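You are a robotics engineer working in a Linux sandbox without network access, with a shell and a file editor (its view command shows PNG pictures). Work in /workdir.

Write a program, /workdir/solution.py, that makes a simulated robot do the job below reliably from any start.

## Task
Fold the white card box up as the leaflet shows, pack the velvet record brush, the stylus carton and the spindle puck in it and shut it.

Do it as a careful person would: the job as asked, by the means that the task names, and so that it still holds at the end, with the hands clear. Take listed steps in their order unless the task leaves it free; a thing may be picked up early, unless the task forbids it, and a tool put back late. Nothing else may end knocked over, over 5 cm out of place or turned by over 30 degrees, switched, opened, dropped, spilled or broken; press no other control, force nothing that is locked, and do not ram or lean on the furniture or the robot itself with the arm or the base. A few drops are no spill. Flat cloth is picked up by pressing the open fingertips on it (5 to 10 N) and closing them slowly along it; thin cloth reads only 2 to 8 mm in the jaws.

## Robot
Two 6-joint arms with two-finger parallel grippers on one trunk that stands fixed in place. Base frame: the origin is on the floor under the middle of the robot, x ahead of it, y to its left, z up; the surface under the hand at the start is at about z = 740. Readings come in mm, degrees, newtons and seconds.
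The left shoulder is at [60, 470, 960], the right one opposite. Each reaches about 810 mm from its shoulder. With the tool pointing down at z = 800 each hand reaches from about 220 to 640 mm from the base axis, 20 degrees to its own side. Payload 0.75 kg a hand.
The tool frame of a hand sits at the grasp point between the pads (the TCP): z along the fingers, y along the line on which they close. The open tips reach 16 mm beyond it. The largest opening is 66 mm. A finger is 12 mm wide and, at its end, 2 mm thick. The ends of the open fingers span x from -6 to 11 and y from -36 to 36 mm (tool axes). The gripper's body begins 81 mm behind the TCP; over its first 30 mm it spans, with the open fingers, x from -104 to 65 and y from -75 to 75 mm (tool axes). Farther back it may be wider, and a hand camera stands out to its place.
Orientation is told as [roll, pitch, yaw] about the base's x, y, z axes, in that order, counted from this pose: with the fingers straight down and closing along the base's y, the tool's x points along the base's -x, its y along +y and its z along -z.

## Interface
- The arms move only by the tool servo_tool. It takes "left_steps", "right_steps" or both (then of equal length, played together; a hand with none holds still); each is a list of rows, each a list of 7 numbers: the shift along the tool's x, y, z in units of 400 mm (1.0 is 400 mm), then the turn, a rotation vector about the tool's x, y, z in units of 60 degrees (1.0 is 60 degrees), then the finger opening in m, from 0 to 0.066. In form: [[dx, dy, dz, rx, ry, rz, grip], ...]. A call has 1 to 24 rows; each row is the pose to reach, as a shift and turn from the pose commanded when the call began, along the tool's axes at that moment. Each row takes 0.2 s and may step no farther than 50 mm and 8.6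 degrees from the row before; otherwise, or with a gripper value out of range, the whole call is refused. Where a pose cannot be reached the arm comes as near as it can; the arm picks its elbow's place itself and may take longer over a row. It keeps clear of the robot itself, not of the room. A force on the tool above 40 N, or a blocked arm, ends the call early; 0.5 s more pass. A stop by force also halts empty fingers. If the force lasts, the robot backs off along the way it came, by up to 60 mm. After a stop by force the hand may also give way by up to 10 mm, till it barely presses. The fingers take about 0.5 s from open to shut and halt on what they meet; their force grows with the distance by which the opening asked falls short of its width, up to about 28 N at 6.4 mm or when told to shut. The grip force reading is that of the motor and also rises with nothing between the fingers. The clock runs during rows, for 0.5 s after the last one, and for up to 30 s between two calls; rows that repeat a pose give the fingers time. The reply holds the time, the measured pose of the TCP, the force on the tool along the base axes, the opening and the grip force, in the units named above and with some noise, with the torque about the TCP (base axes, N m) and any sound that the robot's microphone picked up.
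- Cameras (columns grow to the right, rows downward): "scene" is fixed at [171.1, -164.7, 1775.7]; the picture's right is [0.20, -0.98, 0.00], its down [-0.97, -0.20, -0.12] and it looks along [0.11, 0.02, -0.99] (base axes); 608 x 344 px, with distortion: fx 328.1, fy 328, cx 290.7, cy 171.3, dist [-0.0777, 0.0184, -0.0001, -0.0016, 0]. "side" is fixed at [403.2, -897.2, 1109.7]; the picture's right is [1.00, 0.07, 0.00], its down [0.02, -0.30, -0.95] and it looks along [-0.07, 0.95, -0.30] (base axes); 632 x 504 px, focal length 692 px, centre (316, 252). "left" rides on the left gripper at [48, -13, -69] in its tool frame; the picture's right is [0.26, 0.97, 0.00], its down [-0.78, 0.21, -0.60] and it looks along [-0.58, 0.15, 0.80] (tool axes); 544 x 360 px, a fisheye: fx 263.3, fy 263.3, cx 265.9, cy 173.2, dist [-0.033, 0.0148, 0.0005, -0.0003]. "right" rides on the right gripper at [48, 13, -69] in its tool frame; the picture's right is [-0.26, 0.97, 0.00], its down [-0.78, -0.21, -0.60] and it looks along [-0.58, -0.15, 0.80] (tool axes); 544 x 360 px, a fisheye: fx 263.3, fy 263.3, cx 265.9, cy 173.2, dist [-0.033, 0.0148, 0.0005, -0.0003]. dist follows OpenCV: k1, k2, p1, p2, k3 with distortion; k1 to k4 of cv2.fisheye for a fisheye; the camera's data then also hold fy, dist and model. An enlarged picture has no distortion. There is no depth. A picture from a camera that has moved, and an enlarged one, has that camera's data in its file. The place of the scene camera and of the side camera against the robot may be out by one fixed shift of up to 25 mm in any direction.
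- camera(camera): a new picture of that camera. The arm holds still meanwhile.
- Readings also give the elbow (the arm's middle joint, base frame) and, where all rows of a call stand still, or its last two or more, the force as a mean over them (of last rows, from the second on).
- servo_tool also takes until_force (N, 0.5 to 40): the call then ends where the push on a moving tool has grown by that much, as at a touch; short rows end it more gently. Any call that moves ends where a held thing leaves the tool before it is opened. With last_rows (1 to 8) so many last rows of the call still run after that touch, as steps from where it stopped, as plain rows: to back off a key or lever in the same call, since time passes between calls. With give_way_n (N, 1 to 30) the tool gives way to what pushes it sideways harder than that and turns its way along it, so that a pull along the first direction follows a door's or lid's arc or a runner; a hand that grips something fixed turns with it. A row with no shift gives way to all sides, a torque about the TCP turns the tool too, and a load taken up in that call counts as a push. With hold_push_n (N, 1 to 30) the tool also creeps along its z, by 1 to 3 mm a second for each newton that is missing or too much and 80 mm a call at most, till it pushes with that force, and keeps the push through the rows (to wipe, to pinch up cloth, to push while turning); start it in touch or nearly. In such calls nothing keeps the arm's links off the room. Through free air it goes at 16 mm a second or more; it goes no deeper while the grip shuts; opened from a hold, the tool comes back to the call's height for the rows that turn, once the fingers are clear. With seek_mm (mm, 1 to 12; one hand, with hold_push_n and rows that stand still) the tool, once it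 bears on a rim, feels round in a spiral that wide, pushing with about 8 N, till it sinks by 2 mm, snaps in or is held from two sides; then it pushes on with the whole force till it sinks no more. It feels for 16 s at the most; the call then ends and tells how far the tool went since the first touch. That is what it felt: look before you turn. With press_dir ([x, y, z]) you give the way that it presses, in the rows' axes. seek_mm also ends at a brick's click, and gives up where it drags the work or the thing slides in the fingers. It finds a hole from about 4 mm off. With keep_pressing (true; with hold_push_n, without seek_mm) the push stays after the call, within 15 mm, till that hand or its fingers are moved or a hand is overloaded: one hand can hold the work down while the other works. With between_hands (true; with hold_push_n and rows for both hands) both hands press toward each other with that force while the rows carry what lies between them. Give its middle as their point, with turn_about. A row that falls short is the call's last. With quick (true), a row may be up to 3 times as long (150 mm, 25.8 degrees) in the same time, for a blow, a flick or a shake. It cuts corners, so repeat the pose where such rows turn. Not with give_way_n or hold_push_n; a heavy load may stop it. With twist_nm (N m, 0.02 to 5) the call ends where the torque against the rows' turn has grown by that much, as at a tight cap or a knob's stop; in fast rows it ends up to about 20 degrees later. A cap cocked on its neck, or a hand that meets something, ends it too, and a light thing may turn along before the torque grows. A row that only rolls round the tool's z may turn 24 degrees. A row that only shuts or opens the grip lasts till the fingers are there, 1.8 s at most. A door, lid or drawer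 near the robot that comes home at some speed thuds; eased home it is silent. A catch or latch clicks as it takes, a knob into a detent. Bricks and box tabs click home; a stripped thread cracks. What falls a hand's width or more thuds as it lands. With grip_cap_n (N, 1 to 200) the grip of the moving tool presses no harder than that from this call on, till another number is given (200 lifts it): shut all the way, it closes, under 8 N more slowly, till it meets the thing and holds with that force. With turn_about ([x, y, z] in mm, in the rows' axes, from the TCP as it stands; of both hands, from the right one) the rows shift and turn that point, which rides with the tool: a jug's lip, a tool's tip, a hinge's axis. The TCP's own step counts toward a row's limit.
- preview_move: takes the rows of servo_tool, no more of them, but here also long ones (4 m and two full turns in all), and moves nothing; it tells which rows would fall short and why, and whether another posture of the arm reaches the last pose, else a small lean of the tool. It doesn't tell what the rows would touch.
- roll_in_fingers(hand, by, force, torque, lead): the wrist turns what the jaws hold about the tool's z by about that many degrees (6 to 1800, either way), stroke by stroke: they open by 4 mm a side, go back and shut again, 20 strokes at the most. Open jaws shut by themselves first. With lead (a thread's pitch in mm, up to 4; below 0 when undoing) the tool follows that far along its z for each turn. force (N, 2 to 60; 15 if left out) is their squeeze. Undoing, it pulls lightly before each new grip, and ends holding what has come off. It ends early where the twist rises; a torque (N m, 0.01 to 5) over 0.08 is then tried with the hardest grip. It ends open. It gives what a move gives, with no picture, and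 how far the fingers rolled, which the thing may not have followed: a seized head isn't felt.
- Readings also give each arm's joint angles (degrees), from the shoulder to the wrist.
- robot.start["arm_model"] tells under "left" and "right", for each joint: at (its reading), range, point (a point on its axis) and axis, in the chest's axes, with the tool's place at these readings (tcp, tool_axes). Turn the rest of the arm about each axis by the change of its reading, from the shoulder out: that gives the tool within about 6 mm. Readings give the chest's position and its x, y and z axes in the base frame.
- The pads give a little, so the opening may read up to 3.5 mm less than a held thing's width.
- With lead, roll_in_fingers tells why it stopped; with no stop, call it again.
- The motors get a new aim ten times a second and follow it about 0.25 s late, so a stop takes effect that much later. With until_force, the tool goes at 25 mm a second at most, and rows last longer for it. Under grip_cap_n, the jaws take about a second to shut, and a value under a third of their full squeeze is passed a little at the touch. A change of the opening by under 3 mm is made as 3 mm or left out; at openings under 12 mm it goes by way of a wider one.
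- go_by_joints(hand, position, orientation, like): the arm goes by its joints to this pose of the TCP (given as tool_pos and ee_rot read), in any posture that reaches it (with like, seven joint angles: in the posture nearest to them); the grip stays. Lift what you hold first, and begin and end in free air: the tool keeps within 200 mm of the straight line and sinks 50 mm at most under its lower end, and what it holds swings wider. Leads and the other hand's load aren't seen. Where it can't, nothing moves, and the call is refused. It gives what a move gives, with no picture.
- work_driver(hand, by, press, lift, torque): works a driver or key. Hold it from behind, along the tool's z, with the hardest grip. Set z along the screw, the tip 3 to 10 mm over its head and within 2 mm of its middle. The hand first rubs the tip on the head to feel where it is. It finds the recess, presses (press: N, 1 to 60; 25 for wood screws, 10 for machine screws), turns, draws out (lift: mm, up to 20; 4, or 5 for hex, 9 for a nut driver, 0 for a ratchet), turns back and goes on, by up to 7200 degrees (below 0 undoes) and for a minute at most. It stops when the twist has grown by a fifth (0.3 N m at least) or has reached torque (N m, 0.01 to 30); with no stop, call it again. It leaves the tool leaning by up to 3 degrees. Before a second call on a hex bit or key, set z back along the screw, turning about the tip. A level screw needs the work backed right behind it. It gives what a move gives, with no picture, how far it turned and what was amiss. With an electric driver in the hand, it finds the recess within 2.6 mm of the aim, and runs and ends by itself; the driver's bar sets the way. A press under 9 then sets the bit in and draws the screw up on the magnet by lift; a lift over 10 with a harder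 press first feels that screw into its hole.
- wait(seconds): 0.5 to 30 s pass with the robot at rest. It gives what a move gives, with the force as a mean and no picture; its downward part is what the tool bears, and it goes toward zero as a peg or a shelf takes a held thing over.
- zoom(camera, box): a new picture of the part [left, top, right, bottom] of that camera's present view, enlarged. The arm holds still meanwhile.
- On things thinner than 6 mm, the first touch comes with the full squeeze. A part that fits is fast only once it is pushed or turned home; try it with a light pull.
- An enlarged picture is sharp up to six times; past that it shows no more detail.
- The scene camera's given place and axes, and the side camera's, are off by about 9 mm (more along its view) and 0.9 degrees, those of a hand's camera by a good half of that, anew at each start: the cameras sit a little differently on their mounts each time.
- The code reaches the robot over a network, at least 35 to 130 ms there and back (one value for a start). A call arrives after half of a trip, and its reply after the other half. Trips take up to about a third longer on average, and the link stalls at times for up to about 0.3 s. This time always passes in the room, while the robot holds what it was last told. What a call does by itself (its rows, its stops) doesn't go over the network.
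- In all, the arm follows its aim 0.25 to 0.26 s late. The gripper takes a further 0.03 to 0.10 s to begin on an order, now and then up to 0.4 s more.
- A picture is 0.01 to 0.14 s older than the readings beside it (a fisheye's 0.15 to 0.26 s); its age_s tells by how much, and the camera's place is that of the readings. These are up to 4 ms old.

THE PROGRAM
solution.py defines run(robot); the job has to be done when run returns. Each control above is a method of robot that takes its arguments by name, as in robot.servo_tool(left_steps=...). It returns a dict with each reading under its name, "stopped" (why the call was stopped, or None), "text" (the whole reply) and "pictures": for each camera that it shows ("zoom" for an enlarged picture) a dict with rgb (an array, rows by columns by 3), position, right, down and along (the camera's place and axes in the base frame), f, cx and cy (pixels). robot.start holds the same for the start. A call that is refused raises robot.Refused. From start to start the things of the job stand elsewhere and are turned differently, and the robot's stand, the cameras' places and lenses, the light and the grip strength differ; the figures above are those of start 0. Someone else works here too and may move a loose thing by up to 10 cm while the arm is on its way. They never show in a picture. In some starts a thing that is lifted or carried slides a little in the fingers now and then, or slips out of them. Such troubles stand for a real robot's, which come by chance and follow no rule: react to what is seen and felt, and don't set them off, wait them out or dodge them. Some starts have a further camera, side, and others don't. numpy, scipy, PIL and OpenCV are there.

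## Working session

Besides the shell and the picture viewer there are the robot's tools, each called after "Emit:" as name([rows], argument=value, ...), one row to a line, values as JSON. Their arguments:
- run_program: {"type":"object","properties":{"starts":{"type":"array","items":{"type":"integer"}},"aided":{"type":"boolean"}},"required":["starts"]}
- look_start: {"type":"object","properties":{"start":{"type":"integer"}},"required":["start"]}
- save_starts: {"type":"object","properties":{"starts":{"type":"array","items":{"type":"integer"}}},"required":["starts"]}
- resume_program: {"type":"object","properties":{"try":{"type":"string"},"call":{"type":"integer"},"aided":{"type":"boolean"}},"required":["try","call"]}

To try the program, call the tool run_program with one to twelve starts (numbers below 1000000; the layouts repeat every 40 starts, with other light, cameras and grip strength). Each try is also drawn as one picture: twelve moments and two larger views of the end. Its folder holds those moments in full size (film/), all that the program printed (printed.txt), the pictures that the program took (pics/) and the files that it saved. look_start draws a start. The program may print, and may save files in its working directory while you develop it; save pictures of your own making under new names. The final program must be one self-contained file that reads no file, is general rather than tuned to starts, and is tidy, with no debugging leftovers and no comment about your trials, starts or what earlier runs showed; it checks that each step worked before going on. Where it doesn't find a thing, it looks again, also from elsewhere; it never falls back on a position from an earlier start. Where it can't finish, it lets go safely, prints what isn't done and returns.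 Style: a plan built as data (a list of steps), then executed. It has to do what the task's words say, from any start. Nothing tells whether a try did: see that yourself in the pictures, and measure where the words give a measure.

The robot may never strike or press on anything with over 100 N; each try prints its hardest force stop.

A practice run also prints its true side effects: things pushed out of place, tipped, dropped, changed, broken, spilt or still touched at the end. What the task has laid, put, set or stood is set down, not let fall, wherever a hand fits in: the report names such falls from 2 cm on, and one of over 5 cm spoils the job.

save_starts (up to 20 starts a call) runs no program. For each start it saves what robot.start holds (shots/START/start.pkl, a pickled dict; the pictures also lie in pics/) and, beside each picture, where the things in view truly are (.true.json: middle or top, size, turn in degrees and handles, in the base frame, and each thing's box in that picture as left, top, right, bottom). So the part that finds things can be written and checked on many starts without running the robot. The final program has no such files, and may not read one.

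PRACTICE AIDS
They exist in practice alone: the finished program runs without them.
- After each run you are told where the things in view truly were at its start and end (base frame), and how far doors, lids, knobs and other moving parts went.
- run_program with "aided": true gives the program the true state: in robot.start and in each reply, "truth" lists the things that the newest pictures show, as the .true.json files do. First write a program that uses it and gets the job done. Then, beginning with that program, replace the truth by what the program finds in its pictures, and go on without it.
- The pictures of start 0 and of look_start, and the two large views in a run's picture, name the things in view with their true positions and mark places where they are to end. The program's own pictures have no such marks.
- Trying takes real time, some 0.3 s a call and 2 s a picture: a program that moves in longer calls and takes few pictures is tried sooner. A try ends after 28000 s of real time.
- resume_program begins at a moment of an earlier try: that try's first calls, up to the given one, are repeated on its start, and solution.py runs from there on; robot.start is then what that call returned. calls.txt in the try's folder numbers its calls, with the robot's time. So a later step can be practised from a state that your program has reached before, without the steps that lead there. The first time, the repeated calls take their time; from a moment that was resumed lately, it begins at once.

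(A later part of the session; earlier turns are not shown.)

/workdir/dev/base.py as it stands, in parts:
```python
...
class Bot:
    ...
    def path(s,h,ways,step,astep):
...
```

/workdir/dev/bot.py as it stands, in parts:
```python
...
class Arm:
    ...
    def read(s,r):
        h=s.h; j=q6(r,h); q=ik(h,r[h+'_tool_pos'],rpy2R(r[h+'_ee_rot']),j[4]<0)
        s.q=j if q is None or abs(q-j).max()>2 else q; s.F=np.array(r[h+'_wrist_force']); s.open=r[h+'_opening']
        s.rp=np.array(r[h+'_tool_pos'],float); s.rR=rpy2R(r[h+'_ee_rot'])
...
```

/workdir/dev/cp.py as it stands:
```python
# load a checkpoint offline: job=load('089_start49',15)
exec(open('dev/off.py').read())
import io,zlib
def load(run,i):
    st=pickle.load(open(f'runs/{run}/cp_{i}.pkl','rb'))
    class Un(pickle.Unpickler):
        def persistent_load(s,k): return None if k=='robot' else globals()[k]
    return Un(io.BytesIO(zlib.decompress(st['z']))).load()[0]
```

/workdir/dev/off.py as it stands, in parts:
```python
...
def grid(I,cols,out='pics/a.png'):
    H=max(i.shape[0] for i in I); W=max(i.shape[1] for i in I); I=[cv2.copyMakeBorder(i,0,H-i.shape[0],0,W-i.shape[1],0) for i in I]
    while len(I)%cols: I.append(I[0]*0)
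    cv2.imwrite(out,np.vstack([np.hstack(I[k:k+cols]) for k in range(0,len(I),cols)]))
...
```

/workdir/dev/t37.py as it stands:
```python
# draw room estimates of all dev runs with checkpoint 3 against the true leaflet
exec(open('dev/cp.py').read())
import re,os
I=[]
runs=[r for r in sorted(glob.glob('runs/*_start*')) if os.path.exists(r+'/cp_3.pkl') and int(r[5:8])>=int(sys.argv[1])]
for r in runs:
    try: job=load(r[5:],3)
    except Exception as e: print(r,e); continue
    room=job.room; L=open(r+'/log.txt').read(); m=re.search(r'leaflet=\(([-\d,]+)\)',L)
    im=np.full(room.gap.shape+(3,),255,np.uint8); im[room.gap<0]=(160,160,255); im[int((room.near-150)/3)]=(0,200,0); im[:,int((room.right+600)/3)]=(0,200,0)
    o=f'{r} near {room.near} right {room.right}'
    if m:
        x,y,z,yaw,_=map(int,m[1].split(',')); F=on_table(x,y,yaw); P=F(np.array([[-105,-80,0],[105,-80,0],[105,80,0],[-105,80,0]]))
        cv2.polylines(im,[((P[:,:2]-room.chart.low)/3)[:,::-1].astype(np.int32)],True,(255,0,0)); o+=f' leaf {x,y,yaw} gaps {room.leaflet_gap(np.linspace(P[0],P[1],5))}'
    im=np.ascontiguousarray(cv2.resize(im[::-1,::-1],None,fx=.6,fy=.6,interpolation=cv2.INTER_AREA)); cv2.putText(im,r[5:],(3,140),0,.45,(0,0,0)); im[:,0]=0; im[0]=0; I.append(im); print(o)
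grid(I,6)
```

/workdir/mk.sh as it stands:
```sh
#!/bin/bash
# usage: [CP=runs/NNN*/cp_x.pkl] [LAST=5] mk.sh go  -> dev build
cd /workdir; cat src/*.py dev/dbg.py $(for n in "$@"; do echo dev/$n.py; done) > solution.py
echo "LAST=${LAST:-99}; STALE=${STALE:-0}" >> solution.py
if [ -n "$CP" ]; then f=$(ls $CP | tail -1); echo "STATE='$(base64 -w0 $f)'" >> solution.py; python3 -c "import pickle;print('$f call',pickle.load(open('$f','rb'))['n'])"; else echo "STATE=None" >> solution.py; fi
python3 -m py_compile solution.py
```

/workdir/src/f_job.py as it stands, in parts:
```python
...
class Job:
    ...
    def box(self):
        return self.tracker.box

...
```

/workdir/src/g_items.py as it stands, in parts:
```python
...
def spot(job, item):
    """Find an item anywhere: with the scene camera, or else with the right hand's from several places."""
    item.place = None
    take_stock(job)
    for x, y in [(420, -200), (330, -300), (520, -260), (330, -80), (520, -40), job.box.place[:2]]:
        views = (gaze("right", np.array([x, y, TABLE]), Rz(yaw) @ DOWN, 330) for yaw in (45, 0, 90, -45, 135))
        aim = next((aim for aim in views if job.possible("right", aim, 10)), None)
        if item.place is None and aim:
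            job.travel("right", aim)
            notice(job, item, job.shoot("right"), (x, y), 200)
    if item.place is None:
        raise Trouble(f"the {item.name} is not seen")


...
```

Emit:
run_program(starts=[70,209], aided=true)

```text
start 70: the program ran to its end; ended at 72 s after 23 calls; force stops 0; side effects: none; picture: runs/110_start70/film.png
truly, at the start (base frame, mm): white card box middle [272.0, 195.0, 741.0], turned 27.0 degrees; velvet record brush middle [351.0, -126.0, 750.0], turned -92.0 degrees; white card box inside top [271.0, 196.0, 743.0], turned 27.0 degrees; stylus carton middle [261.0, -62.0, 749.0], turned 174.0 degrees; spindle puck middle [356.0, -41.0, 748.0], turned 85.0 degrees; white card box right side middle [372.0, 247.0, 741.0], turned to -0.0 degrees (shut 90.0, open 0.0); white card box right front ear middle [421.0, 151.0, 741.0], turned to -0.0 degrees (shut 90.0, open 0.0); white card box right back ear middle [322.0, 342.0, 741.0], turned to 0.0 degrees (shut 90.0, open 0.0); white card box front wall middle [321.0, 99.0, 741.0], turned to -0.0 degrees (shut 90.0, open 0.0); box leaflet middle [624.0, 148.0, 873.0], turned -99.0 degrees; white card box back wall middle [222.0, 291.0, 741.0], turned to -0.0 degrees (shut 90.0, open 0.0); white card box wall top middle [335.0, 72.0, 741.0], turned to -0.0 degrees (shut 90.0, open 0.0); white card box inner wall middle [349.0, 46.0, 741.0], turned to -0.0 degrees (shut 90.0, open 0.0); white card box left front ear middle [221.0, 47.0, 741.0], turned to -0.0 degrees (shut 90.0, open 0.0); white card box right lid wing middle [264.0, 432.0, 741.0], turned to 0.0 degrees (shut 90.0, open 0.0); white card box left side middle [171.0, 143.0, 741.0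], turned to 0.0 degrees (shut 90.0, open 0.0)
truly, at the end (base frame, mm): white card box middle [272.0, 195.0, 741.0], turned 27.0 degrees; velvet record brush middle [351.0, -126.0, 750.0], turned -92.0 degrees; white card box inside top [271.0, 196.0, 743.0], turned 27.0 degrees; stylus carton middle [261.0, -62.0, 749.0], turned 174.0 degrees; spindle puck middle [356.0, -41.0, 748.0], turned 85.0 degrees; white card box right lid wing middle [264.0, 432.0, 741.0], turned to 0.0 degrees (shut 90.0, open 0.0); white card box right back ear middle [322.0, 342.0, 741.0], turned to 0.0 degrees (shut 90.0, open 0.0); white card box lid middle [174.0, 382.0, 741.0], turned to -0.0 degrees (shut 90.0, open 0.0); white card box back wall middle [222.0, 291.0, 741.0], turned to -0.0 degrees (shut 90.0, open 0.0); white card box right side middle [372.0, 247.0, 741.0], turned to -0.0 degrees (shut 90.0, open 0.0); white card box lid flap middle [129.0, 470.0, 741.0], turned to 0.0 degrees (shut 90.0, open 0.0); patching spool middle [296.0, -690.0, 767.0], turned -90.0 degrees; notions tin middle [426.0, -670.0, 757.0], turned -90.0 degrees; white card box left back ear middle [122.0, 238.0, 741.0], turned to 0.0 degrees (shut 90.0, open 0.0); white card box right front ear middle [421.0, 151.0, 741.0], turned to -0.0 degrees (shut 90.0, open 0.0); white card box front wall middle [321.0, 99.0, 741.0], turned to -0.0 degrees (shut 90.0, open 0.0)
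truly, parts that move: white card box right side turns from 90 (shut) to 0 (open) degrees: -0 at the start, -0 to -0 on the way, -0 at the end; white card box right front ear turns from 90 (shut) to 0 (open) degrees: -0 at the start, -0 to -0 on the way, -0 at the end; white card box right back ear turns from 90 (shut) to 0 (open) degrees: 0 at the start, 0 to 0 on the way, 0 at the end; white card box front wall turns from 90 (shut) to 0 (open) degrees: -0 at the start, -0 to -0 on the way, -0 at the end; white card box back wall turns from 90 (shut) to 0 (open) degrees: -0 at the start, -0 to -0 on the way, -0 at the end; white card box wall top turns from 90 (shut) to 0 (open) degrees: -0 at the start, -0 to -0 on the way, -0 at the end; white card box inner wall turns from 90 (shut) to 0 (open) degrees: -0 at the start, -0 to -0 on the way, -0 at the end; white card box left front ear turns from 90 (shut) to 0 (open) degrees: -0 at the start, -0 to -0 on the way, -0 at the end

start 209: the program ran to its end; ended at 72 s after 23 calls; force stops 0; side effects: none; picture: runs/110_start209/film.png
truly, at the start (base frame, mm): white card box middle [270.0, 11.0, 741.0], turned -1.0 degrees; velvet record brush middle [241.0, -269.0, 750.0], turned 113.0 degrees; white card box inside top [270.0, 13.0, 743.0], turned -1.0 degrees; stylus carton middle [418.0, -182.0, 749.0], turned -77.0 degrees; spindle puck middle [356.0, -360.0, 748.0], turned -156.0 degrees; white card box right side middle [383.0, 10.0, 741.0], turned to -0.0 degrees (shut 90.0, open 0.0); white card box right back ear middle [384.0, 117.0, 741.0], turned to 0.0 degrees (shut 90.0, open 0.0); white card box right front ear middle [381.0, -98.0, 741.0], turned to -0.0 degrees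 (shut 90.0, open 0.0); white card box back wall middle [271.0, 120.0, 741.0], turned to -0.0 degrees (shut 90.0, open 0.0); white card box front wall middle [268.0, -97.0, 741.0], turned to -0.0 degrees (shut 90.0, open 0.0); white card box wall top middle [268.0, -127.0, 741.0], turned to -0.0 degrees (shut 90.0, open 0.0); white card box inner wall middle [267.0, -156.0, 741.0], turned to -0.0 degrees (shut 90.0, open 0.0); white card box left side middle [156.0, 13.0, 741.0], turned to -0.0 degrees (shut 90.0, open 0.0); white card box right lid wing middle [375.0, 225.0, 741.0], turned to 0.0 degrees (shut 90.0, open 0.0); white card box lid middle [272.0, 223.0, 741.0], turned to 0.0 degrees (shut 90.0, open 0.0); white card box left back ear middle [158.0, 120.0, 741.0], turned to 0.0 degrees (shut 90.0, open 0.0)
truly, at the end (base frame, mm): white card box middle [270.0, 11.0, 741.0], turned -1.0 degrees; velvet record brush middle [241.0, -269.0, 750.0], turned 113.0 degrees; white card box inside top [270.0, 13.0, 743.0], turned -1.0 degrees; stylus carton middle [418.0, -182.0, 749.0], turned -77.0 degrees; spindle puck middle [356.0, -360.0, 748.0], turned -156.0 degrees; white card box lid flap middle [274.0, 321.0, 741.0], turned to 0.0 degrees (shut 90.0, open 0.0); white card box right lid wing middle [375.0, 225.0, 741.0], turned to 0.0 degrees (shut 90.0, open 0.0); white card box lid middle [272.0, 223.0, 741.0], turned to 0.0 degrees (shut 90.0, open 0.0); white card box left lid wing middle [170.0, 227.0, 741.0], turned to 0.0 degrees (shut 90.0, open 0.0); white card box inner wall middle [267.0, -156.0, 741.0], turned to -0.0 degrees (shut 90.0, open 0.0); white card box wall top middle [268.0, -127.0, 741.0], turned to -0.0 degrees (shut 90.0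, open 0.0); white card box right back ear middle [384.0, 117.0, 741.0], turned to 0.0 degrees (shut 90.0, open 0.0); white card box back wall middle [271.0, 120.0, 741.0], turned to -0.0 degrees (shut 90.0, open 0.0); white card box right front ear middle [381.0, -98.0, 741.0], turned to -0.0 degrees (shut 90.0, open 0.0); white card box front wall middle [268.0, -97.0, 741.0], turned to -0.0 degrees (shut 90.0, open 0.0); white card box left back ear middle [158.0, 120.0, 741.0], turned to 0.0 degrees (shut 90.0, open 0.0)
truly, parts that move: white card box right side turns from 90 (shut) to 0 (open) degrees: -0 at the start, -0 to -0 on the way, -0 at the end; white card box right back ear turns from 90 (shut) to 0 (open) degrees: 0 at the start, 0 to 0 on the way, 0 at the end; white card box right front ear turns from 90 (shut) to 0 (open) degrees: -0 at the start, -0 to -0 on the way, -0 at the end; white card box back wall turns from 90 (shut) to 0 (open) degrees: -0 at the start, -0 to -0 on the way, -0 at the end; white card box front wall turns from 90 (shut) to 0 (open) degrees: -0 at the start, -0 to -0 on the way, -0 at the end; white card box wall top turns from 90 (shut) to 0 (open) degrees: -0 at the start, -0 to -0 on the way, -0 at the end; white card box inner wall turns from 90 (shut) to 0 (open) degrees: -0 at the start, -0 to -0 on the way, -0 at the end; white card box left side turns from 90 (shut) to 0 (open) degrees: -0 at the start, -0 to -0 on the way, -0 at the end
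```

```bash
cd /workdir && ls runs | tail -3; for r in $(ls -d runs/11*); do cut -c1-170 $r/log.txt | tail -8; done; python3 dev/t37.py 110; cp pics/a.png pics/b.png; python3 - <<'E'
exec(open('dev/off.py').read())
I=[cv2.imread(sorted(glob.glob(r+'/pics/*left.png'))[-1]) for r in sorted(glob.glob('runs/11*'))]
grid(I+[cv2.imread('pics/b.png')[:,:540]],3)
E
```

```text
109_start39
110_start209
110_start70
  11 travel:1276<overview:1174 l [329.5 429.8 249.2] e [-0.5 -0.2 -0.8] F [ 8 -2  2] o65.9/0.1 
  13 travel:1276<overview:1172 r [297.  -63.4 251.7] e [0.  1.1 1.7] F [ -7 -12  -4] o65.9/0.1 
  16 travel:1276<overview:1174 r [ 330.8 -428.5  250.2] e [0.8 1.5 0.2] F [9 2 2] o65.9/0.0 
* 16 do:1370 s ok 322/341 at [273.9   9.9  -0.7] d[ 3.9 -1.1  0.3]
  18 travel:1276<chart_room:1181 l [ 21.1  54.5 250.1] e [-1.3 -0.4  0.1] F [-5 10 -3] o65.9/0.0 
* 19 chart_room:1182<do:1375 l ok 193/194 at [267.3   9.3   0. ] d[-2.7 -1.7  1. ]
  20 travel:1276<chart_room:1183 l [ 29.6  55.1 250.3] e [-0.2 -0.1  0.3] F [  3 -11   2] o65.9/0.1 
  23 travel:1276<go_home:1281 l [ 63.8 420.4 251.4] e [ 1.1 -0.3  1.4] F [ 8 -2  1] o65.9/0.1 
  11 travel:1276<overview:1174 l [329.7 429.7 251.1] e [-0.3 -0.3  1.1] F [10 -2  4] o65.9/0.0 
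  13 travel:1276<overview:1172 r [297.7 -64.8 248.5] e [ 0.7 -0.3 -1.5] F [ -7 -12  -5] o65.9/0.0 
  16 travel:1276<overview:1174 r [ 330.1 -429.8  250.6] e [0.1 0.2 0.6] F [9 2 2] o65.9/0.1 
* 16 do:1370 s ok 184/187 at [267.4 188.2  28.2] d[-4.6 -6.8  1.2]
  18 travel:1276<chart_room:1181 l [ -32.2 -123.3  250.9] e [ 0.2 -0.3  0.9] F [ 0 15 -6] o65.9/0.0 
* 19 chart_room:1182<do:1375 l ok 184/189 at [265.  202.1  28.5] d[-7.   7.1  1.5]
  20 travel:1276<chart_room:1183 l [ -38.8 -135.9  250.3] e [-1.4  0.3  0.3] F [ -3 -13   0] o65.9/0.0 
  23 travel:1276<go_home:1281 l [163.1 170.2 248.3] e [-2.7  0.8 -1.7] F [ 7 -6  0] o65.9/0.0 Traceback (most recent call last):
  File "/workdir/dev/t37.py", line 16, in <module>
    grid(I,6)
    ~~~~^^^^^
  File "<string>", line 11, in grid
ValueError: max() iterable argument is empty
```

View /workdir/pics/a.png

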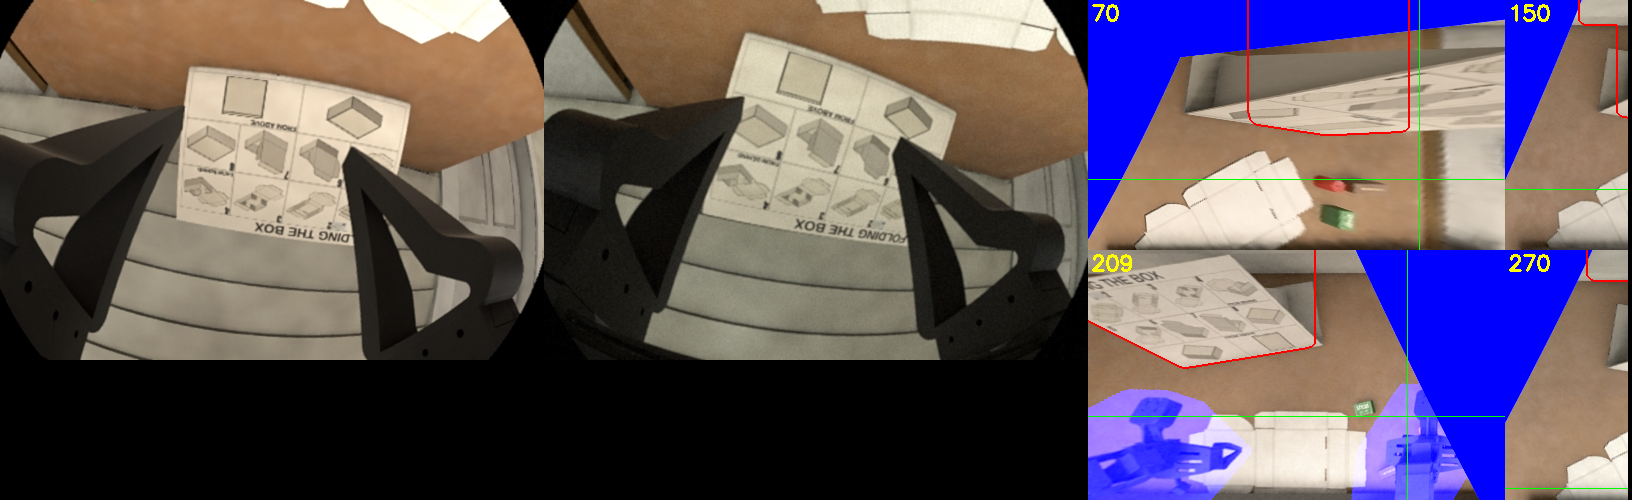

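```bash
cd /workdir && sed -i "s#r+'/cp_3.pkl'#r+f'/cp_{K}.pkl'#; s#load(r\[5:\],3)#load(r[5:],K)#; s#^I=\[\]#I=[]; K=int((sys.argv+[3])[2])#; s#\[\[-105,-80,0\],\[105,-80,0\],\[105,80,0\],\[-105,80,0\]\]#[[-210,-90,0],[210,-90,0],[210,90,0],[-210,90,0]]#; s#^grid(I,6)#grid(I,min(6,len(I)))#" dev/t37.py; python3 dev/t37.py 110 0
```

```text
runs/110_start209 near 210.0 right -354.0 leaf (668, 167, -81) gaps [ -6.74 -11.92  -9.09  -7.2    3.16]
runs/110_start70 near 207.0 right -351.0 leaf (624, 148, -99) gaps [-15.36 -11.53  -6.7    3.28  22.44]
```

View /workdir/pics/a.png

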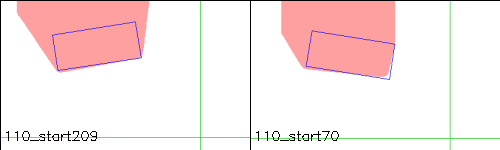

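```bash
cd /workdir && python3 - <<'E'
import sys; sys.path.insert(0,'dev'); from sub import sub
sub('src/g_items.py','(520, -40), job.box.place[:2]]','(520, -40), job.box.place[:2], (400, -420)]')
E
./mk.sh go
```

```text
(no output)
```

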